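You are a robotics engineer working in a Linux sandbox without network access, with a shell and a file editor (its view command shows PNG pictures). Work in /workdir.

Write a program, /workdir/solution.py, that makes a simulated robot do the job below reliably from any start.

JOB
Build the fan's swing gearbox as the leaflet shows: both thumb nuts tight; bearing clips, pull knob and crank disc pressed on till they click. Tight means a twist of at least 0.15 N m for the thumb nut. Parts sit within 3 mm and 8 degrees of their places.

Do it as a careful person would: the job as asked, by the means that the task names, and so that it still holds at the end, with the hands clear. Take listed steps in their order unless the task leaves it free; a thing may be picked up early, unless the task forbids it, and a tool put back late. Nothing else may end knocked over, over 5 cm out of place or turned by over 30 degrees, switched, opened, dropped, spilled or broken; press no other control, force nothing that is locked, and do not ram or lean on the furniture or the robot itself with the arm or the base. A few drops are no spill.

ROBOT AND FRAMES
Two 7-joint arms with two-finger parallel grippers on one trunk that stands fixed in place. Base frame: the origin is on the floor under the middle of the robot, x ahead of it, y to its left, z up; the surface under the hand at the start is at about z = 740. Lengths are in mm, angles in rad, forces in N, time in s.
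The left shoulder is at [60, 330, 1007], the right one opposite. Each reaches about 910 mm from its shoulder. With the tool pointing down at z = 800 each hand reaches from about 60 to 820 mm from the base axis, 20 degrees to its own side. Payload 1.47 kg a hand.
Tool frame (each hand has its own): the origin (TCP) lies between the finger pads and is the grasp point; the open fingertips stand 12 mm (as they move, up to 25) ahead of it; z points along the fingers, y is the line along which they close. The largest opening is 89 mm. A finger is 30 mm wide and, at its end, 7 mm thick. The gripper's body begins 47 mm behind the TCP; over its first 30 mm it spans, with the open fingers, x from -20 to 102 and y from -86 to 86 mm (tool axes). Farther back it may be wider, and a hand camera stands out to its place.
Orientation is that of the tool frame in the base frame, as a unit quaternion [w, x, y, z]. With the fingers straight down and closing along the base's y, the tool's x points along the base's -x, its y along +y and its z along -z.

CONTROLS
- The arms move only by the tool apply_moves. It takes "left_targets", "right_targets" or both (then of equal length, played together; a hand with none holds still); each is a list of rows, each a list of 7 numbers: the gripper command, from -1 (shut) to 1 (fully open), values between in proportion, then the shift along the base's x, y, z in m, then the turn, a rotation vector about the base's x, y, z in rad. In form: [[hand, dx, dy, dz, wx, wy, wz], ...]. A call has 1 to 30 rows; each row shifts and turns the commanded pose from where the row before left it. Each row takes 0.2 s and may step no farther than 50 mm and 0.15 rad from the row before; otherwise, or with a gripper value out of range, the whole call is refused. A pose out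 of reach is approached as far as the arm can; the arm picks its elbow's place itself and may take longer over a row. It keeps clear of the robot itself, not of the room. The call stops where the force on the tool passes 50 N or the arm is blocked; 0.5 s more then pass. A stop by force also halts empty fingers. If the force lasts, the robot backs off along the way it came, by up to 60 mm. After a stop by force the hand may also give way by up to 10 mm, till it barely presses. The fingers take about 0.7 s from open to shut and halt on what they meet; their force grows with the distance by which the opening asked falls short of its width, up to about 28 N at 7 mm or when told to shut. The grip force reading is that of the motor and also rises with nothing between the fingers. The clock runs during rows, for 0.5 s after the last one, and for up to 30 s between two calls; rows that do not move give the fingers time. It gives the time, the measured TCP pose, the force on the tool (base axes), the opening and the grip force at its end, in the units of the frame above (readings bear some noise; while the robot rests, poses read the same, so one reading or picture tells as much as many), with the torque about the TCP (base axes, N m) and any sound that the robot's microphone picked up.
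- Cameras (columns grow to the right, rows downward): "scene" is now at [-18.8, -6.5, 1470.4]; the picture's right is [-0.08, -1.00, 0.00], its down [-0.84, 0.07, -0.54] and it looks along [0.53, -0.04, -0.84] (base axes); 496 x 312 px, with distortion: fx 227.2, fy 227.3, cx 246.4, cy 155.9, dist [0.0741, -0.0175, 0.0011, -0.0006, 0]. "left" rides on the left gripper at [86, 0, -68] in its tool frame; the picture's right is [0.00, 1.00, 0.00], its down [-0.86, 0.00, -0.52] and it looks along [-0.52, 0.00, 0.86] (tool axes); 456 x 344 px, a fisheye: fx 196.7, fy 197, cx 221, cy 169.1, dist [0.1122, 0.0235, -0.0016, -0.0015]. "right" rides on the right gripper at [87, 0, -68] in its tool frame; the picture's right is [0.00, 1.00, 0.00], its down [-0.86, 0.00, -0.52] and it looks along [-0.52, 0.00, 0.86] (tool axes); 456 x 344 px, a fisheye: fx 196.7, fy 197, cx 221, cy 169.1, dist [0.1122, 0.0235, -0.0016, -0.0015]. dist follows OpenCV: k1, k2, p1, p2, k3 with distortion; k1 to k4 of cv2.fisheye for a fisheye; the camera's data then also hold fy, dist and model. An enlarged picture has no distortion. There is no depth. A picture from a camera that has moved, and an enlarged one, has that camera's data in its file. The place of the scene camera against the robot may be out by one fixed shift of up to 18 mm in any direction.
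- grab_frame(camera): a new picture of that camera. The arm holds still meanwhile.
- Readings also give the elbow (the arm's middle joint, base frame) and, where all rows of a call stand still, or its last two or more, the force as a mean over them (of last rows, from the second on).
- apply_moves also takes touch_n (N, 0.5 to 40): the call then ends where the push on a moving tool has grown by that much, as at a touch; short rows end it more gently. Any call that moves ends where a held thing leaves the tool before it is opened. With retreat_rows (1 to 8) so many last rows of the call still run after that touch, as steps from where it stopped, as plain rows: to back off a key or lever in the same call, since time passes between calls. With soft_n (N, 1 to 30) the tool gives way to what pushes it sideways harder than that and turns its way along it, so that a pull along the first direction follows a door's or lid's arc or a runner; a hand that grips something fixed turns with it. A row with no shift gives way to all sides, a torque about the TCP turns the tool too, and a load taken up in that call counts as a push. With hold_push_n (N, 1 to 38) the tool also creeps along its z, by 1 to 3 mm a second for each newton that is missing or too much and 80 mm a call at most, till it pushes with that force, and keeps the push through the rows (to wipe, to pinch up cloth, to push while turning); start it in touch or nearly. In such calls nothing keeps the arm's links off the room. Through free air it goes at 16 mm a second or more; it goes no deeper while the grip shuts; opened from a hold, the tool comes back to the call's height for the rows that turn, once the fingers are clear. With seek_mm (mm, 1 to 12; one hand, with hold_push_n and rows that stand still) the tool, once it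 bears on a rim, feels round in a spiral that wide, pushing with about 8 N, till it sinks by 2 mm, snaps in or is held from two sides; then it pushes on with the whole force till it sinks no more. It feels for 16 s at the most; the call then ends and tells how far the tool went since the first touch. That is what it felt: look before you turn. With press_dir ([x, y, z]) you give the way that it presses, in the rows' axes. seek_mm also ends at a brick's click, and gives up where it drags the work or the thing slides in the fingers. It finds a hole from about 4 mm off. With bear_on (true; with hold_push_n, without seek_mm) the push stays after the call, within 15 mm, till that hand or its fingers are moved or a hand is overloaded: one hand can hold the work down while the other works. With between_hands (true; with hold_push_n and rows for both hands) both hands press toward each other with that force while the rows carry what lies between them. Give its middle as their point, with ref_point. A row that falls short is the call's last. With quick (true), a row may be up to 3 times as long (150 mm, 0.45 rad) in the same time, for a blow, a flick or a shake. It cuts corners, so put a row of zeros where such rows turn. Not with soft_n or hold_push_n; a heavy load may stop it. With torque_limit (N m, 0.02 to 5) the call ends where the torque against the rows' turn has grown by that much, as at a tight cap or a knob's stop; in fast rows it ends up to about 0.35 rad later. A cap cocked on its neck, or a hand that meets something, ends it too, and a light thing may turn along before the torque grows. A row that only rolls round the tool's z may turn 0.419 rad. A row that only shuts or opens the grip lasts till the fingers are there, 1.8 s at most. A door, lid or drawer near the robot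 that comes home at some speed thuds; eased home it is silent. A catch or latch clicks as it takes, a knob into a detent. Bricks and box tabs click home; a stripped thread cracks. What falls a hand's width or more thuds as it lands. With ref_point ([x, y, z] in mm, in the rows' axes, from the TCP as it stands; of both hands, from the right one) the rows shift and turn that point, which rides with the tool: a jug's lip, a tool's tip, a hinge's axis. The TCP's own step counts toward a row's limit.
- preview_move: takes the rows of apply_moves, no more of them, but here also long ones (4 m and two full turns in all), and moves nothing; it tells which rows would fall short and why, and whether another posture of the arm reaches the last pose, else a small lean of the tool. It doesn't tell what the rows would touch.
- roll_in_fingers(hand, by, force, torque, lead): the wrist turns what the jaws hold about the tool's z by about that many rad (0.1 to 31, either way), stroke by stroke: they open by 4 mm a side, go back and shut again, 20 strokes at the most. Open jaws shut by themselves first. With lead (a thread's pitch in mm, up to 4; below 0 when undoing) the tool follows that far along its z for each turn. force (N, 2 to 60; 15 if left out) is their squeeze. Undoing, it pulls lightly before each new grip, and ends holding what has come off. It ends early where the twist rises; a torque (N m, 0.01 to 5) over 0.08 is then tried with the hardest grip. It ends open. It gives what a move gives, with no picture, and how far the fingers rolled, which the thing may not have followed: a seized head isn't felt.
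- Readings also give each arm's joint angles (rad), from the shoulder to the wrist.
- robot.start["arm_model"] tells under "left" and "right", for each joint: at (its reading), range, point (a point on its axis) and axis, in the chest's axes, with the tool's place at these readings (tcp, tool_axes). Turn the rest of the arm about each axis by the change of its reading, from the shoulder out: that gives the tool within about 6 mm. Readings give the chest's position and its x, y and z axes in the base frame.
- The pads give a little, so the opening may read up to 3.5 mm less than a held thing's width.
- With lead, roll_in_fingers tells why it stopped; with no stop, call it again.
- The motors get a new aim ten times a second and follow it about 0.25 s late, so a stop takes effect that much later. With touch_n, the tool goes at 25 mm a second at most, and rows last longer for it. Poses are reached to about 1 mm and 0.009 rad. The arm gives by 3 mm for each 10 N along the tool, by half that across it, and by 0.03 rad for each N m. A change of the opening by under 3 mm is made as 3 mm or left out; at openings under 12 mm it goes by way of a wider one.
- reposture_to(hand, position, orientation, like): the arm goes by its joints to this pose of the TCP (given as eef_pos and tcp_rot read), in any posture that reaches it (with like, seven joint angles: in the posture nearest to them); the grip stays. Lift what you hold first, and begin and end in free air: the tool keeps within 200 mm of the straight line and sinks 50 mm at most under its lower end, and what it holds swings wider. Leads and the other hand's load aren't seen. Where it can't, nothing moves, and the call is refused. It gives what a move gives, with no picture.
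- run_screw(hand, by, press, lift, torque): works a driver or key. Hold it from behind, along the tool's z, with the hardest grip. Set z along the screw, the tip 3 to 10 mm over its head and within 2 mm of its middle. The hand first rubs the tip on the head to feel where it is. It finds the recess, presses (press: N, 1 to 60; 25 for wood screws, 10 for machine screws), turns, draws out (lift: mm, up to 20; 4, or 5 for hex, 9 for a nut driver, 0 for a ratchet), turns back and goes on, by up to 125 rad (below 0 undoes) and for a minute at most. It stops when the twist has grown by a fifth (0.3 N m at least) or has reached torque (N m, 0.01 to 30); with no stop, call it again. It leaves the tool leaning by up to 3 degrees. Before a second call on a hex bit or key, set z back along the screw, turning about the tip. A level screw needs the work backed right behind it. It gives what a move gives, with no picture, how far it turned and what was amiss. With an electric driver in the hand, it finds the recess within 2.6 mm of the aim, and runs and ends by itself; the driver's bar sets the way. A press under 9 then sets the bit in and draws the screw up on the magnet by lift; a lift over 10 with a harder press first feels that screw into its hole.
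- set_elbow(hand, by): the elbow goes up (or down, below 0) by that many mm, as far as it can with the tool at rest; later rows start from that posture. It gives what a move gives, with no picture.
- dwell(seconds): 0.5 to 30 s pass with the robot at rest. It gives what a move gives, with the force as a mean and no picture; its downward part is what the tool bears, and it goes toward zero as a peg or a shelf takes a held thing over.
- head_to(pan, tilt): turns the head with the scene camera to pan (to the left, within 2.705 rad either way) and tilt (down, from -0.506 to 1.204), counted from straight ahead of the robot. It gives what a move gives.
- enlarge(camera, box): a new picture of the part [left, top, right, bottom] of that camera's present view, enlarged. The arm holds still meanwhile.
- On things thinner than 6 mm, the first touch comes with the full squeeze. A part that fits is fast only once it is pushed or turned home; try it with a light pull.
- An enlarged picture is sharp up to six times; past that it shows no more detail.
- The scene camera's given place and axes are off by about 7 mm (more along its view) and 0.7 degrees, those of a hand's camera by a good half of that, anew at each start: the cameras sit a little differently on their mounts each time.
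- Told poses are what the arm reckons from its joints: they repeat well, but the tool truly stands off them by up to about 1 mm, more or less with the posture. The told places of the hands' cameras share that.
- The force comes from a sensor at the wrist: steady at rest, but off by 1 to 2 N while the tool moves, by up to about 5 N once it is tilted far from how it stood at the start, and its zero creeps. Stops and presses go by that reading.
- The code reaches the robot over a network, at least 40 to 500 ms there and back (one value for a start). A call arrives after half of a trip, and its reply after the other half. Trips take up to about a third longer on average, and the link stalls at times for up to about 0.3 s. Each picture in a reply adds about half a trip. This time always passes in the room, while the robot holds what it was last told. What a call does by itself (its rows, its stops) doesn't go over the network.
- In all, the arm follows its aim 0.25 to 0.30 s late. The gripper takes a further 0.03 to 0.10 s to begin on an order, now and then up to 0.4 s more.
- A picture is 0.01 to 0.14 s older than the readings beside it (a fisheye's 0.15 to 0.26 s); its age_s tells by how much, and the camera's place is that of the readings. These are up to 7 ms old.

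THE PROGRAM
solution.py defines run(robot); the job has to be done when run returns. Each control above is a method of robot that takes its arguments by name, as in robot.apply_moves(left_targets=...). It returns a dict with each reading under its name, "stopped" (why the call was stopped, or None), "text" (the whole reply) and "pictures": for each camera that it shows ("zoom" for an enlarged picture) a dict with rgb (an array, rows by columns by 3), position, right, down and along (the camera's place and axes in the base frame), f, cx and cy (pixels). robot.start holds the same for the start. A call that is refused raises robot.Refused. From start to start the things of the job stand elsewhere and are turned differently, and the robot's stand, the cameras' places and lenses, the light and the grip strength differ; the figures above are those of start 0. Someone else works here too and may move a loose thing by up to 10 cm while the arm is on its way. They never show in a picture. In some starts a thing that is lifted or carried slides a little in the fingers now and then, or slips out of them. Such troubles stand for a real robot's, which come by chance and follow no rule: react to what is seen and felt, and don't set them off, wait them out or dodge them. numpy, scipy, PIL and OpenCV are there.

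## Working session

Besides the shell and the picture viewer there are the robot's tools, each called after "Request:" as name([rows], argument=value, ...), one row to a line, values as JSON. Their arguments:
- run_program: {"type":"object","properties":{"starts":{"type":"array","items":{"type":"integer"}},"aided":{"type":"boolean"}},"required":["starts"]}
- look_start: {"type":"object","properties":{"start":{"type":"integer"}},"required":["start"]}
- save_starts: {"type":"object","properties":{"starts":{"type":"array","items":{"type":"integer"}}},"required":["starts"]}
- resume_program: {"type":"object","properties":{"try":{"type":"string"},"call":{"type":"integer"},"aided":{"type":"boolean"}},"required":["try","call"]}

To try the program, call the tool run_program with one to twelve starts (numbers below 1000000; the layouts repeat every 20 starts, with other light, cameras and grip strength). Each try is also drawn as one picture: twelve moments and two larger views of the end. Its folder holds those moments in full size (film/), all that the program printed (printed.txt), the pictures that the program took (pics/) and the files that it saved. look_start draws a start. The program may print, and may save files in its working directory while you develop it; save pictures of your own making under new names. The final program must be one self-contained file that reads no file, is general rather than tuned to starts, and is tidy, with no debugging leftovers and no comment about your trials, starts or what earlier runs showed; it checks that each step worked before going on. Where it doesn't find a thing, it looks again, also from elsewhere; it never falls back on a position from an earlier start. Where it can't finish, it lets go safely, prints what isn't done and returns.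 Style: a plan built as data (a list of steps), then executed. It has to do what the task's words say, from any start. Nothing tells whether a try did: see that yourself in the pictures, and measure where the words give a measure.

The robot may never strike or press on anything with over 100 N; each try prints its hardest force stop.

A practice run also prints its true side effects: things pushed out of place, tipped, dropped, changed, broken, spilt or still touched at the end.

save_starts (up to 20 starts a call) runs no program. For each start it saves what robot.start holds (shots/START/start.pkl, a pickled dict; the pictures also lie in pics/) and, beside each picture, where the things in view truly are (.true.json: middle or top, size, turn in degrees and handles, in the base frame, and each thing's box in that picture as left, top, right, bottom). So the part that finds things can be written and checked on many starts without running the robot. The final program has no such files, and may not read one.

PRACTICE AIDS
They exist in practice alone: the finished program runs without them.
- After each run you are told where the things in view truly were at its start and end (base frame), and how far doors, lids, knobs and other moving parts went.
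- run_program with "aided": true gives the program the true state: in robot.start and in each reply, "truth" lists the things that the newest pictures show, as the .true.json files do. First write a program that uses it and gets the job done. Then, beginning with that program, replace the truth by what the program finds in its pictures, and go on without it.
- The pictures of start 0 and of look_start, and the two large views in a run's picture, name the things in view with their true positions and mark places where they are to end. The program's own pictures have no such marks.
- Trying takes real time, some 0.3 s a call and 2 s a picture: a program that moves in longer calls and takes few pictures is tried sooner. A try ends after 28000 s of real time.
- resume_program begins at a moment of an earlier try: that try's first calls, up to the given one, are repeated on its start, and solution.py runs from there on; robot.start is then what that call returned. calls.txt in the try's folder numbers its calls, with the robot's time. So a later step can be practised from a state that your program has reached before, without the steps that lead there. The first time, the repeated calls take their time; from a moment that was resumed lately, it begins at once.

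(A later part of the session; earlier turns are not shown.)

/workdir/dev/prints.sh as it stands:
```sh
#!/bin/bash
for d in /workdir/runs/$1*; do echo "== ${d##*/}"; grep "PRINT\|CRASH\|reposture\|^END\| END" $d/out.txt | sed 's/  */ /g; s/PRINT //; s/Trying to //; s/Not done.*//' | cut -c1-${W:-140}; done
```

Request:
run_program(starts=[400,401,402,403,404,405,406,407,408,409,410,411], aided=true)

```text
start 400: the program ran to its end; ended at 1773 s after 678 calls; force stops 0; side effects: none; picture: runs/048_start400/film.png
truly, at the start (base frame, mm): steel worm middle [498.0, 210.0, 753.0], turned -137.0 degrees; long steel axle middle [562.0, 209.0, 775.0], turned -90.0 degrees; short brass axle middle [562.0, 121.0, 765.0], turned -90.0 degrees; long steel axle middle [562.0, 165.0, 775.0], turned -90.0 degrees; white worm wheel middle [298.0, -33.0, 756.0], turned 173.0 degrees; yellow double gear middle [418.0, 13.0, 760.0], turned 26.0 degrees; gear spacer middle [418.0, 80.0, 756.0], turned -167.0 degrees; large red gear middle [352.0, -195.0, 757.0], turned -90.0 degrees; clutch sleeve middle [271.0, 23.0, 749.0], turned -90.0 degrees; gear cover middle [464.0, -275.0, 761.0], turned -8.0 degrees; bearing clip middle [412.0, -119.0, 752.0], turned -126.0 degrees; bearing clip middle [513.0, 323.0, 752.0], turned -143.0 degrees; thumb nut middle [640.0, -142.0, 746.0], turned -89.0 degrees; thumb nut middle [552.0, -36.0, 754.0], turned 124.0 degrees; pull knob middle [324.0, -102.0, 758.0], turned -137.0 degrees; crank disc middle [571.0, -134.0, 757.0], turned -93.0 degrees
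truly, at the end (base frame, mm): steel worm middle [488.0, -4.0, 762.0], turned -90.0 degrees; short brass axle middle [487.0, -36.0, 757.0], turned 56.0 degrees; white worm wheel middle [298.0, -33.0, 756.0], turned 173.0 degrees; yellow double gear middle [418.0, 13.0, 760.0], turned 26.0 degrees; gear spacer middle [418.0, 80.0, 756.0], turned -167.0 degrees; large red gear middle [352.0, -195.0, 757.0], turned -90.0 degrees; clutch sleeve middle [271.0, 24.0, 749.0], turned -93.0 degrees; gear cover middle [464.0, -275.0, 761.0], turned -8.0 degrees; bearing clip middle [507.0, -4.0, 768.0], turned 89.0 degrees; bearing clip middle [469.0, -4.0, 768.0], turned 90.0 degrees; thumb nut middle [640.0, -142.0, 746.0], turned -89.0 degrees; thumb nut middle [552.0, -36.0, 754.0], turned 124.0 degrees; pull knob middle [325.0, -103.0, 758.0], turned -48.0 degrees; crank disc middle [571.0, -134.0, 757.0], turned -93.0 degrees; white plug middle [543.0, 525.0, 746.0], turned 90.0 degrees; red plug middle [543.0, 483.0, 746.0], turned 90.0 degrees

start 401: the program ran to its end; ended at 2140 s after 845 calls; force stops 0; side effects: none; picture: runs/048_start401/film.png
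truly, at the start (base frame, mm): steel worm middle [446.0, 81.0, 753.0], turned -109.0 degrees; long steel axle middle [612.0, 309.0, 775.0], turned -90.0 degrees; short brass axle middle [612.0, 221.0, 765.0], turned -90.0 degrees; long steel axle middle [612.0, 265.0, 775.0], turned -90.0 degrees; white worm wheel middle [632.0, 32.0, 756.0], turned 45.0 degrees; yellow double gear middle [693.0, 166.0, 752.0], turned -18.0 degrees; gear spacer middle [432.0, 423.0, 756.0], turned -83.0 degrees; large red gear middle [402.0, -95.0, 757.0], turned -90.0 degrees; clutch sleeve middle [313.0, 16.0, 747.0], turned -85.0 degrees; gear cover middle [587.0, -175.0, 761.0], turned -90.0 degrees; bearing clip middle [668.0, 309.0, 752.0], turned 151.0 degrees; bearing clip middle [352.0, 201.0, 752.0], turned -146.0 degrees; thumb nut middle [644.0, -146.0, 754.0], turned 168.0 degrees; thumb nut middle [320.0, -289.0, 750.0], turned 69.0 degrees; pull knob middle [456.0, -211.0, 758.0], turned -102.0 degrees; crank disc middle [514.0, -98.0, 757.0], turned 89.0 degrees
truly, at the end (base frame, mm): steel worm middle [538.0, 96.0, 762.0], turned 90.0 degrees; long steel axle middle [612.0, 309.0, 775.0], turned -90.0 degrees; long steel axle middle [612.0, 265.0, 775.0], turned -90.0 degrees; white worm wheel middle [632.0, 32.0, 756.0], turned 45.0 degrees; yellow double gear middle [693.0, 166.0, 752.0], turned -18.0 degrees; gear spacer middle [432.0, 423.0, 756.0], turned -83.0 degrees; large red gear middle [402.0, -95.0, 757.0], turned -90.0 degrees; clutch sleeve middle [313.0, 16.0, 747.0], turned -85.0 degrees; gear cover middle [587.0, -175.0, 761.0], turned -90.0 degrees; bearing clip middle [556.0, 96.0, 768.0], turned -91.0 degrees; bearing clip middle [536.0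, 3.0, 758.0], turned 34.0 degrees; thumb nut middle [644.0, -146.0, 754.0], turned 168.0 degrees; thumb nut middle [319.0, -289.0, 750.0], turned 69.0 degrees; pull knob middle [458.0, -212.0, 758.0], turned -13.0 degrees; crank disc middle [514.0, -98.0, 757.0], turned 89.0 degrees; purple plug middle [593.0, 541.0, 746.0], turned 90.0 degrees

start 402: the program ran to its end; ended at 3321 s after 1481 calls; force stops 0; side effects: none; picture: runs/048_start402/film.png
truly, at the start (base frame, mm): steel worm middle [694.0, 261.0, 745.0], turned -5.0 degrees; long steel axle middle [612.0, 209.0, 775.0], turned -90.0 degrees; long steel axle middle [612.0, 165.0, 775.0], turned -90.0 degrees; white worm wheel middle [410.0, -7.0, 756.0], turned -66.0 degrees; yellow double gear middle [567.0, 135.0, 760.0], turned 158.0 degrees; gear spacer middle [648.0, 88.0, 756.0], turned 60.0 degrees; large red gear middle [402.0, -195.0, 757.0], turned -90.0 degrees; clutch sleeve middle [505.0, -356.0, 752.0], turned 93.0 degrees; gear cover middle [610.0, -355.0, 761.0], turned 171.0 degrees; bearing clip middle [412.0, 222.0, 752.0], turned -107.0 degrees; bearing clip middle [515.0, 216.0, 752.0], turned -55.0 degrees; thumb nut middle [510.0, -246.0, 754.0], turned -46.0 degrees; thumb nut middle [440.0, -350.0, 754.0], turned -7.0 degrees; pull knob middle [378.0, -65.0, 758.0], turned 64.0 degrees; crank disc middle [600.0, -156.0, 757.0], turned -80.0 degrees; blue work board middle [502.0, -50.0, 750.0], turned -90.0 degrees
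truly, at the end (base frame, mm): steel worm middle [538.0, -3.0, 762.0], turned 90.0 degrees; long steel axle middle [537.0, -25.0, 777.0], turned 166.0 degrees; white worm wheel middle [410.0, -7.0, 756.0], turned -66.0 degrees; yellow double gear middle [567.0, 192.0, 760.0], turned 163.0 degrees; gear spacer middle [648.0, 88.0, 756.0], turned 60.0 degrees; large red gear middle [402.0, -195.0, 757.0], turned -90.0 degrees; clutch sleeve middle [505.0, -356.0, 752.0], turned 93.0 degrees; gear cover middle [610.0, -355.0, 761.0], turned 171.0 degrees; bearing clip middle [518.0, -4.0, 768.0], turned 90.0 degrees; bearing clip middle [556.0, -4.0, 768.0], turned -90.0 degrees; thumb nut middle [510.0, -246.0, 754.0], turned -46.0 degrees; thumb nut middle [440.0, -350.0, 754.0], turned -7.0 degrees; pull knob middle [377.0, -64.0, 758.0], turned 154.0 degrees; crank disc middle [600.0, -156.0, 757.0], turned -80.0 degrees; white plug middle [593.0, 525.0, 746.0], turned 90.0 degrees; red plug middle [593.0, 483.0, 746.0], turned 90.0 degrees

start 403: the program ran to its end; ended at 3854 s after 1647 calls; force stops 0; side effects: none; picture: runs/048_start403/film.png
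truly, at the start (base frame, mm): steel worm middle [468.0, 38.0, 753.0], turned -139.0 degrees; long steel axle middle [662.0, 259.0, 775.0], turned -90.0 degrees; long steel axle middle [662.0, 215.0, 775.0], turned -90.0 degrees; white worm wheel middle [715.0, 29.0, 756.0], turned 140.0 degrees; yellow double gear middle [514.0, -100.0, 760.0], turned 36.0 degrees; gear spacer middle [614.0, 375.0, 756.0], turned -88.0 degrees; large red gear middle [452.0, -145.0, 757.0], turned -90.0 degrees; gear cover middle [609.0, -305.0, 761.0], turned -98.0 degrees; bearing clip middle [414.0, 244.0, 752.0], turned 16.0 degrees; bearing clip middle [554.0, 338.0, 752.0], turned 74.0 degrees; thumb nut middle [515.0, -373.0, 754.0], turned 131.0 degrees; thumb nut middle [390.0, -326.0, 754.0], turned -156.0 degrees; pull knob middle [518.0, -42.0, 758.0], turned 75.0 degrees; crank disc middle [403.0, -103.0, 757.0], turned 3.0 degrees; blue work board middle [552.0, 0.0, 750.0], turned -90.0 degrees; gear case middle [587.0, 0.0, 774.0], turned -90.0 degrees
truly, at the end (base frame, mm): steel worm middle [586.0, 47.0, 762.0], turned 91.0 degrees; long steel axle middle [587.0, -26.0, 777.0], turned -2.0 degrees; long steel axle middle [585.0, 26.0, 777.0], turned -14.0 degrees; white worm wheel middle [586.0, 26.0, 767.0], turned 166.0 degrees; yellow double gear middle [588.0, 3.0, 770.0], turned -179.0 degrees; gear spacer middle [588.0, -26.0, 767.0], turned -34.0 degrees; large red gear middle [586.0, -27.0, 779.0], turned -152.0 degrees; gear cover middle [568.0, 4.0, 783.0], turned -90.0 degrees; bearing clip middle [606.0, 48.0, 768.0], turned 91.0 degrees; bearing clip middle [568.0, 47.0, 768.0], turned -89.0 degrees; thumb nut middle [515.0, -373.0, 754.0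], turned 131.0 degrees; thumb nut middle [390.0, -326.0, 754.0], turned -156.0 degrees; pull knob middle [520.0, -42.0, 758.0], turned -15.0 degrees; crank disc middle [403.0, -103.0, 757.0], turned 3.0 degrees; white plug middle [643.0, 575.0, 746.0], turned 90.0 degrees; red plug middle [643.0, 533.0, 746.0], turned 90.0 degrees

start 404: the program ran to its end; ended at 1671 s after 795 calls; force stops 0; side effects: none; picture: runs/048_start404/film.png
truly, at the start (base frame, mm): steel worm middle [660.0, 331.0, 753.0], turned 58.0 degrees; long steel axle middle [612.0, 259.0, 775.0], turned -90.0 degrees; long steel axle middle [612.0, 215.0, 775.0], turned -90.0 degrees; white worm wheel middle [312.0, 233.0, 752.0], turned -6.0 degrees; yellow double gear middle [428.0, -32.0, 760.0], turned -84.0 degrees; gear spacer middle [367.0, 328.0, 756.0], turned 147.0 degrees; large red gear middle [402.0, -145.0, 757.0], turned -90.0 degrees; clutch sleeve middle [671.0, -125.0, 752.0], turned -87.0 degrees; gear cover middle [561.0, -321.0, 761.0], turned 84.0 degrees; bearing clip middle [592.0, 325.0, 752.0], turned 148.0 degrees; bearing clip middle [362.0, 147.0, 752.0], turned -85.0 degrees; thumb nut middle [609.0, -12.0, 754.0], turned -139.0 degrees; thumb nut middle [338.0, -124.0, 754.0], turned 28.0 degrees; pull knob middle [673.0, -84.0, 758.0], turned -57.0 degrees; crank disc middle [486.0, -334.0, 757.0], turned -155.0 degrees; gear case middle [537.0, 0.0, 774.0], turned -90.0 degrees
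truly, at the end (base frame, mm): steel worm middle [538.0, 46.0, 762.0], turned 90.0 degrees; long steel axle middle [538.0, -26.0, 777.0], turned 90.0 degrees; short brass axle middle [538.0, 1.0, 767.0], turned -134.0 degrees; long steel axle middle [538.0, 25.0, 777.0], turned 78.0 degrees; white worm wheel middle [538.0, 25.0, 766.0], turned 108.0 degrees; yellow double gear middle [538.0, 1.0, 770.0], turned 104.0 degrees; gear spacer middle [538.0, -26.0, 766.0], turned 157.0 degrees; large red gear middle [539.0, -26.0, 779.0], turned 44.0 degrees; clutch sleeve middle [519.0, 17.0, 766.0], turned -177.0 degrees; gear cover middle [561.0, -321.0, 761.0], turned 84.0 degrees; bearing clip middle [519.0, 46.0, 768.0], turned 90.0 degrees; bearing clip middle [557.0, 46.0, 768.0], turned -89.0 degrees; thumb nut middle [609.0, -12.0, 754.0], turned -139.0 degrees; thumb nut middle [338.0, -124.0, 754.0], turned 28.0 degrees; pull knob middle [675.0, -83.0, 758.0], turned 32.0 degrees; crank disc middle [486.0, -334.0, 757.0], turned -155.0 degrees

start 405: the program ran to its end; ended at 2776 s after 1077 calls; force stops 0; side effects: none; picture: runs/048_start405/film.png
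truly, at the start (base frame, mm): steel worm middle [556.0, -49.0, 753.0], turned 106.0 degrees; long steel axle middle [512.0, 259.0, 775.0], turned -90.0 degrees; long steel axle middle [512.0, 215.0, 775.0], turned -90.0 degrees; white worm wheel middle [406.0, -160.0, 756.0], turned -163.0 degrees; yellow double gear middle [293.0, 48.0, 760.0], turned 162.0 degrees; gear spacer middle [553.0, 165.0, 756.0], turned 36.0 degrees; large red gear middle [302.0, -145.0, 757.0], turned -90.0 degrees; clutch sleeve middle [386.0, 113.0, 752.0], turned 77.0 degrees; gear cover middle [284.0, -69.0, 761.0], turned 9.0 degrees; bearing clip middle [287.0, 278.0, 752.0], turned -117.0 degrees; bearing clip middle [280.0, 346.0, 752.0], turned -126.0 degrees; thumb nut middle [560.0, -214.0, 754.0], turned 166.0 degrees; thumb nut middle [545.0, -121.0, 754.0], turned -16.0 degrees; pull knob middle [499.0, -7.0, 758.0], turned 168.0 degrees; crank disc middle [427.0, -246.0, 757.0], turned -172.0 degrees; gear case middle [437.0, 0.0, 774.0], turned -90.0 degrees
truly, at the end (base frame, mm): steel worm middle [438.0, 46.0, 762.0], turned -90.0 degrees; white worm wheel middle [437.0, 26.0, 767.0], turned 158.0 degrees; yellow double gear middle [438.0, 2.0, 770.0], turned 173.0 degrees; gear spacer middle [437.0, -25.0, 767.0], turned 89.0 degrees; large red gear middle [436.0, -25.0, 779.0], turned -91.0 degrees; clutch sleeve middle [436.0, 26.0, 780.0], turned 48.0 degrees; gear cover middle [445.0, 0.0, 788.0], turned -91.0 degrees; bearing clip middle [457.0, 47.0, 768.0], turned 90.0 degrees; bearing clip middle [419.0, 47.0, 768.0], turned 90.0 degrees; thumb nut middle [560.0, -214.0, 754.0], turned 166.0 degrees; thumb nut middle [545.0, -121.0, 754.0], turned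 -16.0 degrees; pull knob middle [499.0, -5.0, 758.0], turned 79.0 degrees; crank disc middle [427.0, -246.0, 757.0], turned -172.0 degrees; white plug middle [493.0, 575.0, 746.0], turned 90.0 degrees; red plug middle [493.0, 533.0, 746.0], turned 90.0 degrees; purple plug middle [493.0, 491.0, 746.0], turned 90.0 degrees

start 406: the program ran to its end; ended at 1682 s after 710 calls; force stops 0; side effects: none; picture: runs/048_start406/film.png
truly, at the start (base frame, mm): steel worm middle [476.0, -22.0, 753.0], turned 128.0 degrees; long steel axle middle [662.0, 309.0, 775.0], turned -90.0 degrees; short brass axle middle [662.0, 221.0, 765.0], turned -90.0 degrees; long steel axle middle [662.0, 265.0, 775.0], turned -90.0 degrees; white worm wheel middle [642.0, 403.0, 756.0], turned 34.0 degrees; yellow double gear middle [482.0, 407.0, 760.0], turned -173.0 degrees; gear spacer middle [496.0, 283.0, 756.0], turned 144.0 degrees; large red gear middle [452.0, -95.0, 757.0], turned -90.0 degrees; clutch sleeve middle [408.0, 10.0, 752.0], turned 138.0 degrees; gear cover middle [645.0, -223.0, 761.0], turned 165.0 degrees; bearing clip middle [401.0, -24.0, 752.0], turned -65.0 degrees; bearing clip middle [378.0, 216.0, 752.0], turned -170.0 degrees; thumb nut middle [516.0, -86.0, 754.0], turned -79.0 degrees; thumb nut middle [529.0, -318.0, 754.0], turned -39.0 degrees; pull knob middle [623.0, -68.0, 758.0], turned -35.0 degrees; crank disc middle [666.0, -11.0, 757.0], turned -61.0 degrees
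truly, at the end (base frame, mm): steel worm middle [585.0, 96.0, 762.0], turned -90.0 degrees; long steel axle middle [587.0, 24.0, 777.0], turned 90.0 degrees; short brass axle middle [586.0, 51.0, 767.0], turned 164.0 degrees; long steel axle middle [586.0, 75.0, 777.0], turned -89.0 degrees; white worm wheel middle [586.0, 75.0, 766.0], turned -86.0 degrees; yellow double gear middle [586.0, 52.0, 770.0], turned 4.0 degrees; gear spacer middle [587.0, 24.0, 766.0], turned 56.0 degrees; large red gear middle [587.0, 24.0, 779.0], turned -121.0 degrees; clutch sleeve middle [608.0, 68.0, 761.0], turned -89.0 degrees; gear cover middle [645.0, -223.0, 761.0], turned 165.0 degrees; bearing clip middle [567.0, 96.0, 768.0], turned 90.0 degrees; bearing clip middle [605.0, 97.0, 768.0], turned -90.0 degrees; thumb nut middle [516.0, -86.0, 754.0], turned -79.0 degrees; thumb nut middle [529.0, -318.0, 754.0], turned -39.0 degrees; pull knob middle [625.0, -66.0, 758.0], turned 54.0 degrees; crank disc middle [667.0, -11.0, 757.0], turned -60.0 degrees

start 407: the program ran to its end; ended at 2098 s after 903 calls; force stops 0; side effects: none; picture: runs/048_start407/film.png
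truly, at the start (base frame, mm): steel worm middle [714.0, -4.0, 753.0], turned -176.0 degrees; long steel axle middle [712.0, 309.0, 775.0], turned -90.0 degrees; long steel axle middle [712.0, 265.0, 775.0], turned -90.0 degrees; white worm wheel middle [413.0, 43.0, 753.0], turned -164.0 degrees; yellow double gear middle [431.0, 227.0, 760.0], turned 103.0 degrees; gear spacer middle [701.0, 176.0, 756.0], turned 54.0 degrees; large red gear middle [502.0, -95.0, 757.0], turned -90.0 degrees; gear cover middle [626.0, -263.0, 761.0], turned 77.0 degrees; bearing clip middle [501.0, 148.0, 752.0], turned -117.0 degrees; bearing clip middle [498.0, 66.0, 752.0], turned -61.0 degrees; thumb nut middle [473.0, -234.0, 754.0], turned 118.0 degrees; thumb nut middle [759.0, -87.0, 754.0], turned -34.0 degrees; pull knob middle [424.0, -166.0, 758.0], turned -146.0 degrees; crank disc middle [538.0, -337.0, 757.0], turned -53.0 degrees; blue work board middle [602.0, 50.0, 750.0], turned -90.0 degrees; gear case middle [637.0, 50.0, 774.0], turned -90.0 degrees
truly, at the end (base frame, mm): steel worm middle [637.0, 97.0, 762.0], turned -90.0 degrees; white worm wheel middle [639.0, 75.0, 767.0], turned -78.0 degrees; yellow double gear middle [637.0, 51.0, 770.0], turned 15.0 degrees; large red gear middle [636.0, 24.0, 779.0], turned -105.0 degrees; gear cover middle [659.0, 54.0, 787.0], turned 82.0 degrees; bearing clip middle [656.0, 96.0, 768.0], turned 91.0 degrees; bearing clip middle [618.0, 96.0, 768.0], turned 90.0 degrees; thumb nut middle [473.0, -234.0, 754.0], turned 118.0 degrees; thumb nut middle [759.0, -87.0, 754.0], turned -34.0 degrees; pull knob middle [425.0, -168.0, 758.0], turned -73.0 degrees; crank disc middle [538.0, -337.0, 757.0], turned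 -53.0 degrees; purple plug middle [693.0, 541.0, 746.0], turned 90.0 degrees; red plug middle [693.0, 583.0, 746.0], turned 90.0 degrees; white plug middle [693.0, 625.0, 746.0], turned 90.0 degrees

start 408: the program ran to its end; ended at 1452 s after 649 calls; force stops 0; side effects: none; picture: runs/048_start408/film.png
truly, at the start (base frame, mm): steel worm middle [551.0, 1.0, 753.0], turned -87.0 degrees; long steel axle middle [512.0, 259.0, 775.0], turned -90.0 degrees; long steel axle middle [512.0, 215.0, 775.0], turned -90.0 degrees; white worm wheel middle [349.0, 272.0, 756.0], turned -99.0 degrees; yellow double gear middle [258.0, 36.0, 760.0], turned -136.0 degrees; gear spacer middle [573.0, 137.0, 756.0], turned -37.0 degrees; large red gear middle [302.0, -145.0, 757.0], turned -90.0 degrees; clutch sleeve middle [319.0, -55.0, 752.0], turned 57.0 degrees; gear cover middle [356.0, -302.0, 761.0], turned 8.0 degrees; bearing clip middle [454.0, 376.0, 752.0], turned -10.0 degrees; bearing clip middle [542.0, 92.0, 752.0], turned -78.0 degrees; thumb nut middle [568.0, -205.0, 754.0], turned 65.0 degrees; thumb nut middle [458.0, 113.0, 754.0], turned 34.0 degrees; pull knob middle [267.0, -213.0, 758.0], turned -108.0 degrees; crank disc middle [223.0, -263.0, 756.0], turned 128.0 degrees; gear case middle [437.0, 0.0, 774.0], turned -90.0 degrees
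truly, at the end (base frame, mm): steel worm middle [437.0, 46.0, 762.0], turned -90.0 degrees; long steel axle middle [438.0, -25.0, 777.0], turned 18.0 degrees; short brass axle middle [437.0, 1.0, 767.0], turned 90.0 degrees; long steel axle middle [437.0, 25.0, 777.0], turned 126.0 degrees; white worm wheel middle [437.0, 26.0, 766.0], turned 66.0 degrees; yellow double gear middle [437.0, 1.0, 770.0], turned -145.0 degrees; gear spacer middle [438.0, -25.0, 766.0], turned 64.0 degrees; large red gear middle [438.0, -25.0, 779.0], turned -96.0 degrees; clutch sleeve middle [413.0, 24.0, 766.0], turned -27.0 degrees; gear cover middle [356.0, -302.0, 761.0], turned 8.0 degrees; bearing clip middle [418.0, 46.0, 768.0], turned 90.0 degrees; bearing clip middle [456.0, 46.0, 768.0], turned -90.0 degrees; thumb nut middle [568.0, -205.0, 754.0], turned 65.0 degrees; thumb nut middle [458.0, 113.0, 754.0], turned 34.0 degrees; pull knob middle [269.0, -214.0, 758.0], turned -20.0 degrees; crank disc middle [222.0, -263.0, 756.0], turned 128.0 degrees

start 409: the program ran to its end; ended at 1962 s after 893 calls; force stops 0; side effects: none; picture: runs/048_start409/film.png
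truly, at the start (base frame, mm): steel worm middle [390.0, 151.0, 753.0], turned -151.0 degrees; long steel axle middle [662.0, 209.0, 775.0], turned -90.0 degrees; short brass axle middle [662.0, 121.0, 765.0], turned -90.0 degrees; long steel axle middle [662.0, 165.0, 775.0], turned -90.0 degrees; white worm wheel middle [380.0, -126.0, 756.0], turned 91.0 degrees; yellow double gear middle [458.0, 315.0, 760.0], turned 52.0 degrees; gear spacer middle [363.0, 211.0, 748.0], turned -110.0 degrees; large red gear middle [452.0, -195.0, 757.0], turned -90.0 degrees; clutch sleeve middle [733.0, -168.0, 747.0], turned 100.0 degrees; gear cover middle [717.0, -32.0, 761.0], turned 89.0 degrees; bearing clip middle [544.0, 334.0, 752.0], turned -160.0 degrees; bearing clip middle [406.0, 225.0, 752.0], turned -66.0 degrees; thumb nut middle [526.0, -395.0, 754.0], turned -45.0 degrees; thumb nut middle [585.0, -176.0, 754.0], turned 66.0 degrees; pull knob middle [444.0, -400.0, 758.0], turned -12.0 degrees; crank disc middle [499.0, -107.0, 757.0], turned 35.0 degrees
truly, at the end (base frame, mm): steel worm middle [588.0, -4.0, 762.0], turned 90.0 degrees; long steel axle middle [588.0, -75.0, 777.0], turned 84.0 degrees; short brass axle middle [588.0, -49.0, 767.0], turned -137.0 degrees; long steel axle middle [588.0, -25.0, 777.0], turned 89.0 degrees; white worm wheel middle [588.0, -25.0, 766.0], turned 30.0 degrees; yellow double gear middle [589.0, -49.0, 770.0], turned -166.0 degrees; gear spacer middle [588.0, -75.0, 766.0], turned -22.0 degrees; large red gear middle [588.0, -75.0, 779.0], turned -23.0 degrees; clutch sleeve middle [588.0, -25.0, 779.0], turned 44.0 degrees; gear cover middle [578.0, -48.0, 788.0], turned 92.0 degrees; bearing clip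 middle [569.0, -4.0, 768.0], turned 90.0 degrees; bearing clip middle [607.0, -4.0, 768.0], turned -90.0 degrees; thumb nut middle [526.0, -395.0, 754.0], turned -45.0 degrees; thumb nut middle [585.0, -176.0, 754.0], turned 66.0 degrees; pull knob middle [445.0, -399.0, 758.0], turned 77.0 degrees; crank disc middle [499.0, -107.0, 757.0], turned 35.0 degrees

start 410: the program ran to its end; ended at 3135 s after 1363 calls; force stops 0; side effects: none; picture: runs/048_start410/film.png
truly, at the start (base frame, mm): steel worm middle [337.0, 48.0, 753.0], turned -90.0 degrees; long steel axle middle [612.0, 259.0, 775.0], turned -90.0 degrees; short brass axle middle [612.0, 171.0, 765.0], turned -90.0 degrees; long steel axle middle [612.0, 215.0, 775.0], turned -90.0 degrees; white worm wheel middle [662.0, 128.0, 756.0], turned 10.0 degrees; yellow double gear middle [622.0, 8.0, 760.0], turned -170.0 degrees; gear spacer middle [478.0, 291.0, 756.0], turned -64.0 degrees; large red gear middle [402.0, -145.0, 757.0], turned -90.0 degrees; clutch sleeve middle [482.0, -119.0, 752.0], turned -98.0 degrees; gear cover middle [529.0, -346.0, 761.0], turned -14.0 degrees; bearing clip middle [474.0, -75.0, 752.0], turned 135.0 degrees; bearing clip middle [531.0, 189.0, 752.0], turned 5.0 degrees; thumb nut middle [593.0, 130.0, 754.0], turned 0.0 degrees; thumb nut middle [425.0, -97.0, 754.0], turned -145.0 degrees; pull knob middle [610.0, -80.0, 758.0], turned -84.0 degrees; crank disc middle [360.0, -328.0, 757.0], turned -86.0 degrees
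truly, at the end (base frame, mm): steel worm middle [537.0, 47.0, 762.0], turned -92.0 degrees; long steel axle middle [535.0, -25.0, 777.0], turned -62.0 degrees; white worm wheel middle [537.0, 26.0, 766.0], turned 134.0 degrees; yellow double gear middle [536.0, 2.0, 770.0], turned -172.0 degrees; gear spacer middle [535.0, -25.0, 766.0], turned -22.0 degrees; large red gear middle [535.0, -25.0, 779.0], turned 56.0 degrees; clutch sleeve middle [537.0, 26.0, 779.0], turned -28.0 degrees; gear cover middle [535.0, 0.0, 776.0], turned 88.0 degrees; bearing clip middle [518.0, 48.0, 768.0], turned 88.0 degrees; thumb nut middle [538.0, 71.0, 795.0], turned 139.0 degrees; thumb nut middle [533.0, -71.0, 795.0], turned -161.0 degrees; pull knob middle [537.0, 26.0, 804.0], turned 136.0 degrees; crank disc middle [535.0, -25.0, 798.0], turned -93.0 degrees; white plug middle [593.0, 575.0, 746.0], turned 90.0 degrees; red plug middle [593.0, 533.0, 746.0], turned 90.0 degrees; purple plug middle [593.0, 491.0, 746.0], turned 90.0 degrees

start 411: the program ran to its end; ended at 2142 s after 1024 calls; force stops 0; side effects: none; picture: runs/048_start411/film.png
truly, at the start (base frame, mm): steel worm middle [286.0, 251.0, 753.0], turned -95.0 degrees; long steel axle middle [512.0, 259.0, 775.0], turned -90.0 degrees; long steel axle middle [512.0, 215.0, 775.0], turned -90.0 degrees; white worm wheel middle [252.0, 342.0, 756.0], turned 98.0 degrees; yellow double gear middle [561.0, 312.0, 760.0], turned -165.0 degrees; gear spacer middle [306.0, 186.0, 756.0], turned 23.0 degrees; large red gear middle [302.0, -145.0, 757.0], turned -90.0 degrees; clutch sleeve middle [379.0, 84.0, 752.0], turned 151.0 degrees; gear cover middle [525.0, -211.0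, 761.0], turned -77.0 degrees; bearing clip middle [264.0, 113.0, 752.0], turned 106.0 degrees; bearing clip middle [499.0, 81.0, 752.0], turned 6.0 degrees; thumb nut middle [331.0, -3.0, 754.0], turned 119.0 degrees; thumb nut middle [317.0, 79.0, 754.0], turned -27.0 degrees; pull knob middle [293.0, -93.0, 758.0], turned 144.0 degrees; crank disc middle [229.0, 3.0, 757.0], turned -125.0 degrees; gear case middle [437.0, 0.0, 774.0], turned -90.0 degrees
truly, at the end (base frame, mm): steel worm middle [440.0, 45.0, 762.0], turned -92.0 degrees; long steel axle middle [438.0, -27.0, 777.0], turned 132.0 degrees; white worm wheel middle [440.0, 24.0, 766.0], turned -144.0 degrees; yellow double gear middle [439.0, 0.0, 770.0], turned -7.0 degrees; gear spacer middle [438.0, -27.0, 766.0], turned 159.0 degrees; large red gear middle [438.0, -27.0, 779.0], turned 101.0 degrees; clutch sleeve middle [440.0, 24.0, 779.0], turned 90.0 degrees; gear cover middle [439.0, -3.0, 776.0], turned -91.0 degrees; bearing clip middle [421.0, 45.0, 768.0], turned 89.0 degrees; bearing clip middle [459.0, 44.0, 768.0], turned -91.0 degrees; thumb nut middle [441.0, 69.0, 795.0], turned -122.0 degrees; thumb nut middle [437.0, -73.0, 795.0], turned 133.0 degrees; pull knob middle [439.0, 24.0, 804.0], turned -163.0 degrees; crank disc middle [438.0, -27.0, 798.0], turned -92.0 degrees; white plug middle [493.0, 575.0, 746.0], turned 90.0 degrees; red plug middle [493.0, 533.0, 746.0], turned 90.0 degrees
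```

```bash
cd /workdir; dev/prints.sh 048 | grep -v "set_elbow\| then" | cut -c1-170 | head -170
```

```text
== 048_start400
 531 c203 v64 lay the worm in its bearings: TEST DROP.
1060 c426 v139 put on the first bearing clip: TEST DROP.
1400 c588 v173 put in the brass axle: TEST DROP.
1420 c599 v178 put in the brass axle: there is no way to grip the short brass axle.
1470 c610 v183 put in the brass axle: there is no way to grip the short brass axle.
1520 c621 v188 put in the brass axle: there is no way to grip the short brass axle.
1574 c634 v193 put in the brass axle: there is no way to grip the short brass axle.
1626 c647 v198 put in the brass axle: there is no way to grip the short brass axle.
1677 c658 v203 put in the brass axle: there is no way to grip the short brass axle.
1732 c673 v208 put in the brass axle: there is no way to grip the short brass axle.
1732 c673 v208 Stopped: 8 attempts to put in the brass axle failed. 
1773 c678 v208 END real 4112 cpu 754
== 048_start401
 478 c191 v63 lay the worm in its bearings: the steel worm is not where it was.
 622 c271 v84 put on the first bearing clip: TEST DROP.
1157 c501 v149 put on the second bearing clip: the bearing clip is not where it was.
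1218 c523 v154 put on the second bearing clip: the fingers did not shut on the bearing clip.
1577 c661 v203 put on the second bearing clip: the bearing clip is not where it was.
1587 c668 v206 put on the second bearing clip: there is no way to grip the bearing clip.
1660 c677 v210 put on the second bearing clip: the bearing clip is not where it was.
1711 c690 v214 put on the second bearing clip: the bearing clip is not where it was.
2074 c828 v264 put on the second bearing clip: the bearing clip is not where it was.
2128 c841 v268 put on the second bearing clip: the bearing clip is not where it was.
2128 c841 v268 Stopped: 8 attempts to put on the second bearing clip failed. 
2140 c845 v268 END real 4612 cpu 970
== 048_start402
 694 c316 v88 reposture_to left aim [ 380.1 280.6 1059.4] yaw 49 tilt -0 is [ 380.1 280.6 1059.4] yaw 49 tilt -0 [-2.31 0.63 2.64 2.26 -0.29
 884 c414 v107 put in the brass axle: TEST DROP.
1048 c495 v124 put in the first steel axle: TEST DROP.
1148 c547 v141 put in the second steel axle: the long steel axle is not where it was.
2205 c994 v308 put in the second steel axle: the fingers did not shut on the long steel axle.
2288 c1036 v319 put in the second steel axle: the fingers did not shut on the long steel axle.
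3309 c1478 v486 Stopped: the long steel axle is nowhere in sight. 
3321 c1481 v486 END real 5252 cpu 846
== 048_start403
 877 c449 v116 put in the first steel axle: TEST DROP.
1126 c579 v150 put on the worm wheel: the white worm wheel slipped from the fingers.
1235 c636 v165 put on the double gear: TEST DROP.
1773 c853 v232 put on the spacer: TEST DROP.
2008 c971 v260 put on the spacer: the gear spacer does not go into its seat.
2130 c1036 v276 put on the red gear: TEST DROP.
2252 c1104 v291 put on the clutch sleeve: TEST DROP.
2451 c1192 v312 put on the cover: TEST DROP.
2579 c1229 v324 put on the cover: the gear cover is not where it was.
2647 c1250 v334 put on the cover: there is no way to grip the gear cover.
2736 c1273 v344 put on the cover: there is no way to grip the gear cover.
3554 c1575 v465 put on the cover: the gear cover is not where it was.
3627 c1600 v475 put on the cover: there is no way to grip the gear cover.
3719 c1623 v485 put on the cover: there is no way to grip the gear cover.
3819 c1646 v495 put on the cover: there is no way to grip the gear cover.
3819 c1646 v495 Stopped: 8 attempts to put on the cover failed. 
3854 c1647 v495 END real 6263 cpu 1330
== 048_start404
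 857 c444 v122 put on the worm wheel: TEST DROP.
1041 c550 v143 put on the double gear: TEST DROP.
1158 c612 v158 put on the spacer: TEST DROP.
1260 c668 v173 put on the red gear: TEST DROP.
1381 c739 v188 put on the clutch sleeve: TEST DROP.
1393 c748 v191 put on the clutch sleeve: there is no way to grip the clutch sleeve.
1433 c755 v194 put on the clutch sleeve: there is no way to grip the clutch sleeve.
1475 c764 v197 put on the clutch sleeve: there is no way to grip the clutch sleeve.
1514 c771 v200 put on the clutch sleeve: there is no way to grip the clutch sleeve.
1554 c778 v203 put on the clutch sleeve: there is no way to grip the clutch sleeve.
1593 c785 v206 put on the clutch sleeve: there is no way to grip the clutch sleeve.
1634 c792 v209 put on the clutch sleeve: there is no way to grip the clutch sleeve.
1634 c792 v209 Stopped: 8 attempts to put on the clutch sleeve failed. 
1671 c795 v209 END real 3679 cpu 522
== 048_start405
 690 c273 v85 put on the first bearing clip: the bearing clip slipped from the fingers.
 727 c288 v90 put on the first bearing clip: the bearing clip is not where it was.
1411 c610 v166 put on the double gear: TEST DROP.
1541 c667 v181 put on the spacer: the gear spacer slipped from the fingers.
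1691 c736 v196 put on the red gear: TEST DROP.
1828 c799 v211 put on the clutch sleeve: TEST DROP.
1983 c858 v226 put on the cover: TEST DROP.
2092 c884 v235 put on the cover: the gear cover is not where it was.
2197 c909 v244 put on the cover: the gear cover is not where it was.
2319 c944 v253 put on the cover: the gear cover is not where it was.
2439 c979 v262 put on the cover: the gear cover is not where it was.
2532 c1002 v271 put on the cover: the gear cover is not where it was.
2636 c1029 v280 put on the cover: the gear cover is not where it was.
2770 c1076 v289 put on the cover: the gear cover is not where it was.
2770 c1076 v289 Stopped: 8 attempts to put on the cover failed. 
2776 c1077 v289 END real 4798 cpu 766
== 048_start406
1154 c542 v146 put on the spacer: TEST DROP.
1261 c598 v161 put on the red gear: TEST DROP.
1373 c654 v176 put on the clutch sleeve: TEST DROP.
1385 c661 v179 put on the clutch sleeve: there is no way to grip the clutch sleeve.
1427 c668 v182 put on the clutch sleeve: there is no way to grip the clutch sleeve.
1472 c677 v185 put on the clutch sleeve: there is no way to grip the clutch sleeve.
1514 c684 v188 put on the clutch sleeve: there is no way to grip the clutch sleeve.
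1559 c693 v191 put on the clutch sleeve: there is no way to grip the clutch sleeve.
1601 c700 v194 put on the clutch sleeve: there is no way to grip the clutch sleeve.
1644 c707 v197 put on the clutch sleeve: there is no way to grip the clutch sleeve.
1644 c707 v197 Stopped: 8 attempts to put on the clutch sleeve failed. 
1682 c710 v197 END real 3842 cpu 558
== 048_start407
 575 c241 v73 put on the first bearing clip: the bearing clip slipped from the fingers.
1162 c586 v161 put on the red gear: TEST DROP.
1274 c650 v176 put on the clutch sleeve: TEST DROP.
1344 c672 v181 put on the clutch sleeve: the fingers met something on their way to the clutch sleeve.
1486 c737 v196 put on the cover: TEST DROP.
1524 c756 v201 put on the cover: there is no way to grip the gear cover.
1609 c781 v209 put on the cover: there is no way to grip the gear cover.
1696 c806 v217 put on the cover: there is no way to grip the gear cover.
1788 c831 v225 put on the cover: there is no way to grip the gear cover.
1882 c856 v233 put on the cover: there is no way to grip the gear cover.
1976 c881 v241 put on the cover: there is no way to grip the gear cover.
2070 c902 v249 put on the cover: there is no way to grip the gear cover.
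2070 c902 v249 Stopped: 8 attempts to put on the cover failed. 
2098 c903 v249 END real 4291 cpu 695
== 048_start408
1154 c594 v164 put on the clutch sleeve: TEST DROP.
1164 c601 v167 put on the clutch sleeve: there is no way to grip the clutch sleeve.
1205 c608 v170 put on the clutch sleeve: there is no way to grip the clutch sleeve.
1246 c615 v173 put on the clutch sleeve: there is no way to grip the clutch sleeve.
1288 c624 v176 put on the clutch sleeve: there is no way to grip the clutch sleeve.
1329 c631 v179 put on the clutch sleeve: there is no way to grip the clutch sleeve.
1370 c638 v182 put on the clutch sleeve: there is no way to grip the clutch sleeve.
1411 c645 v185 put on the clutch sleeve: there is no way to grip the clutch sleeve.
1411 c645 v185 Stopped: 8 attempts to put on the clutch sleeve failed. 
1451 c649 v185 END real 4052 cpu 734
== 048_start409
1060 c569 v154 put on the red gear: the large red gear slipped from the fingers.
1321 c708 v190 put on the cover: TEST DROP.
1383 c729 v198 put on the cover: there is no way to grip the gear cover.
1487 c758 v207 put on the cover: the gear cover is not where it was.
1554 c781 v215 put on the cover: there is no way to grip the gear cover.
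1672 c810 v225 put on the cover: the gear cover is not where it was.
1758 c836 v234 put on the cover: the gear cover is not where it was.
1832 c861 v242 put on the cover: there is no way to grip the gear cover.
1954 c890 v252 put on the cover: the gear cover is not where it was.
1954 c890 v252 Stopped: 8 attempts to put on the cover failed. 
1962 c893 v252 END real 4127 cpu 634
== 048_start410
1070 c480 v127 put in the second steel axle: the long steel axle slipped from the fingers.
1762 c828 v208 put on the first thumb nut: TEST DROP.
2557 c1115 v254 put on the pull knob: TEST DROP.
2990 c1303 v309 put on the crank disc: TEST DROP.
3135 c1363 v323 END real 5771 cpu 648
== 048_start411
 830 c421 v121 put on the worm wheel: the white worm wheel is not where it was.
1837 c881 v215 put on the pull knob: TEST DROP.
1992 c961 v234 put on the crank disc: TEST DROP.
2142 c1024 v250 END real 4496 cpu 507
```

```bash
cd /workdir; cat dev/show.py; python3 dev/show.py '048s400:177,178 048s401:148,149,153,206 048s402:140,141,307,308 048s403:323,324 048s404:190,191 048s405:234,235 048s406:178,179 048s407:200,201 048s408:166,167 048s409:197,198' 6 280
```

```text
"""show.py 'run:indices;run:indices' cols size [crop_mm] [nofit|both] -> pics/m.png"""
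import sys; sys.path.insert(0,'/workdir/dev')
from lib import *
cols=int(sys.argv[2]); size=int(sys.argv[3]); crop=float(sys.argv[4]) if len(sys.argv)>4 else 0; mode=sys.argv[5] if len(sys.argv)>5 else ''
ims=[];lab=[]
for spec in sys.argv[1].split(';'):
    run,idx=spec.split(':',1); L=nlog(run.replace('s','_start') if 'start' not in run else run)
    idx=eval(idx); idx=[idx] if isinstance(idx,int) else idx
    for i in idx:
        if i>=len(L): continue
        e=L[i]; v=NV(e); fits=[thing_of(e,*f) for f in e['fits']]
        for f in {'':[fits[-3:]],'nofit':[[]],'both':[[],fits[-3:]]}[mode]:
            ims.append(draw(v,f,(e['P'],crop) if crop else None,size)); lab.append(f"{run[-3:]} {i} {e['tag']}")
mont(ims,'/workdir/pics/m.png',cols,lab)Traceback (most recent call last):
  File "/workdir/dev/show.py", line 8, in <module>
    idx=eval(idx); idx=[idx] if isinstance(idx,int) else idx
  File "<string>", line 1
    177,178 048s401:148,149,153,206 048s402:140,141,307,308 048s403:323,324 048s404:190,191 048s405:234,235 048s406:178,179 048s407:200,201 048s408:166,167 048s409:197,198
            ^
SyntaxError: leading zeros in decimal integer literals are not permitted; use an 0o prefix for octal integers
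```

View /workdir/pics/m.png

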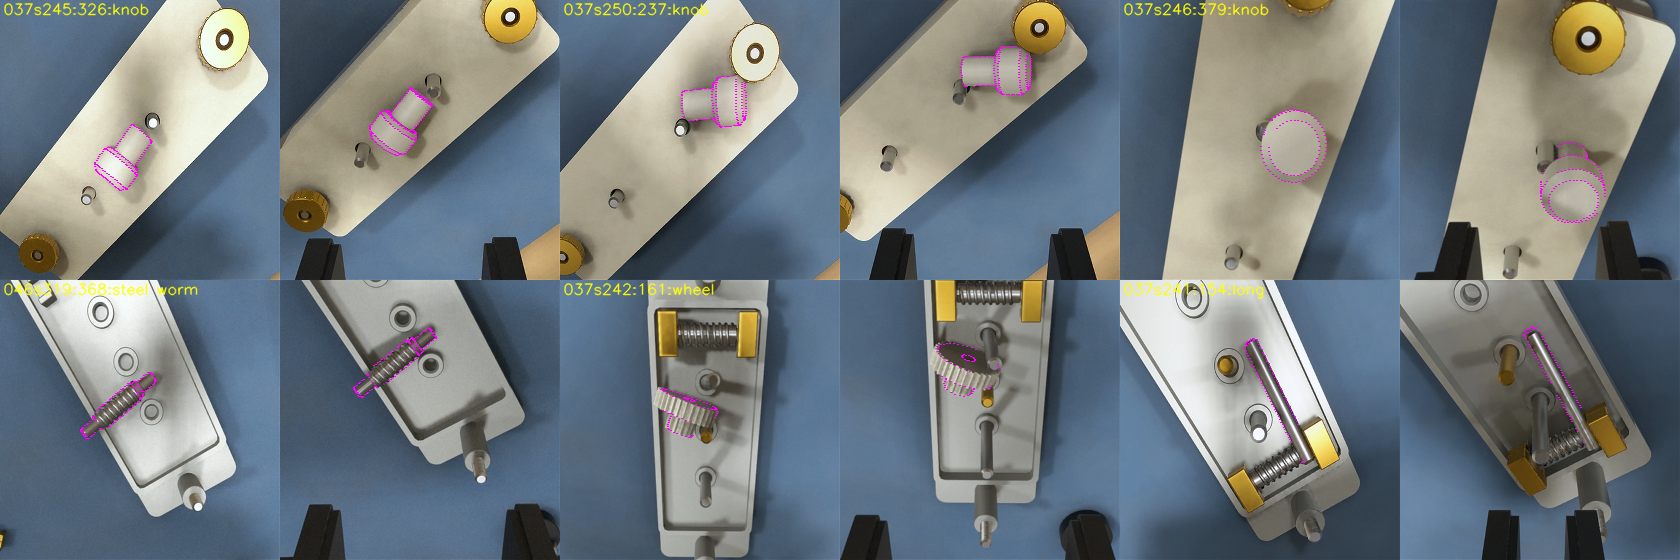

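```bash
cd /workdir && python3 dev/show.py '048s400:177,178;048s401:148,149,153,206;048s402:140,141,307,308;048s403:323,324;048s404:190,191;048s405:234,235;048s406:178,179;048s407:200,201;048s408:166,167;048s409:197,198' 6 280
```

```text
(no output)
```

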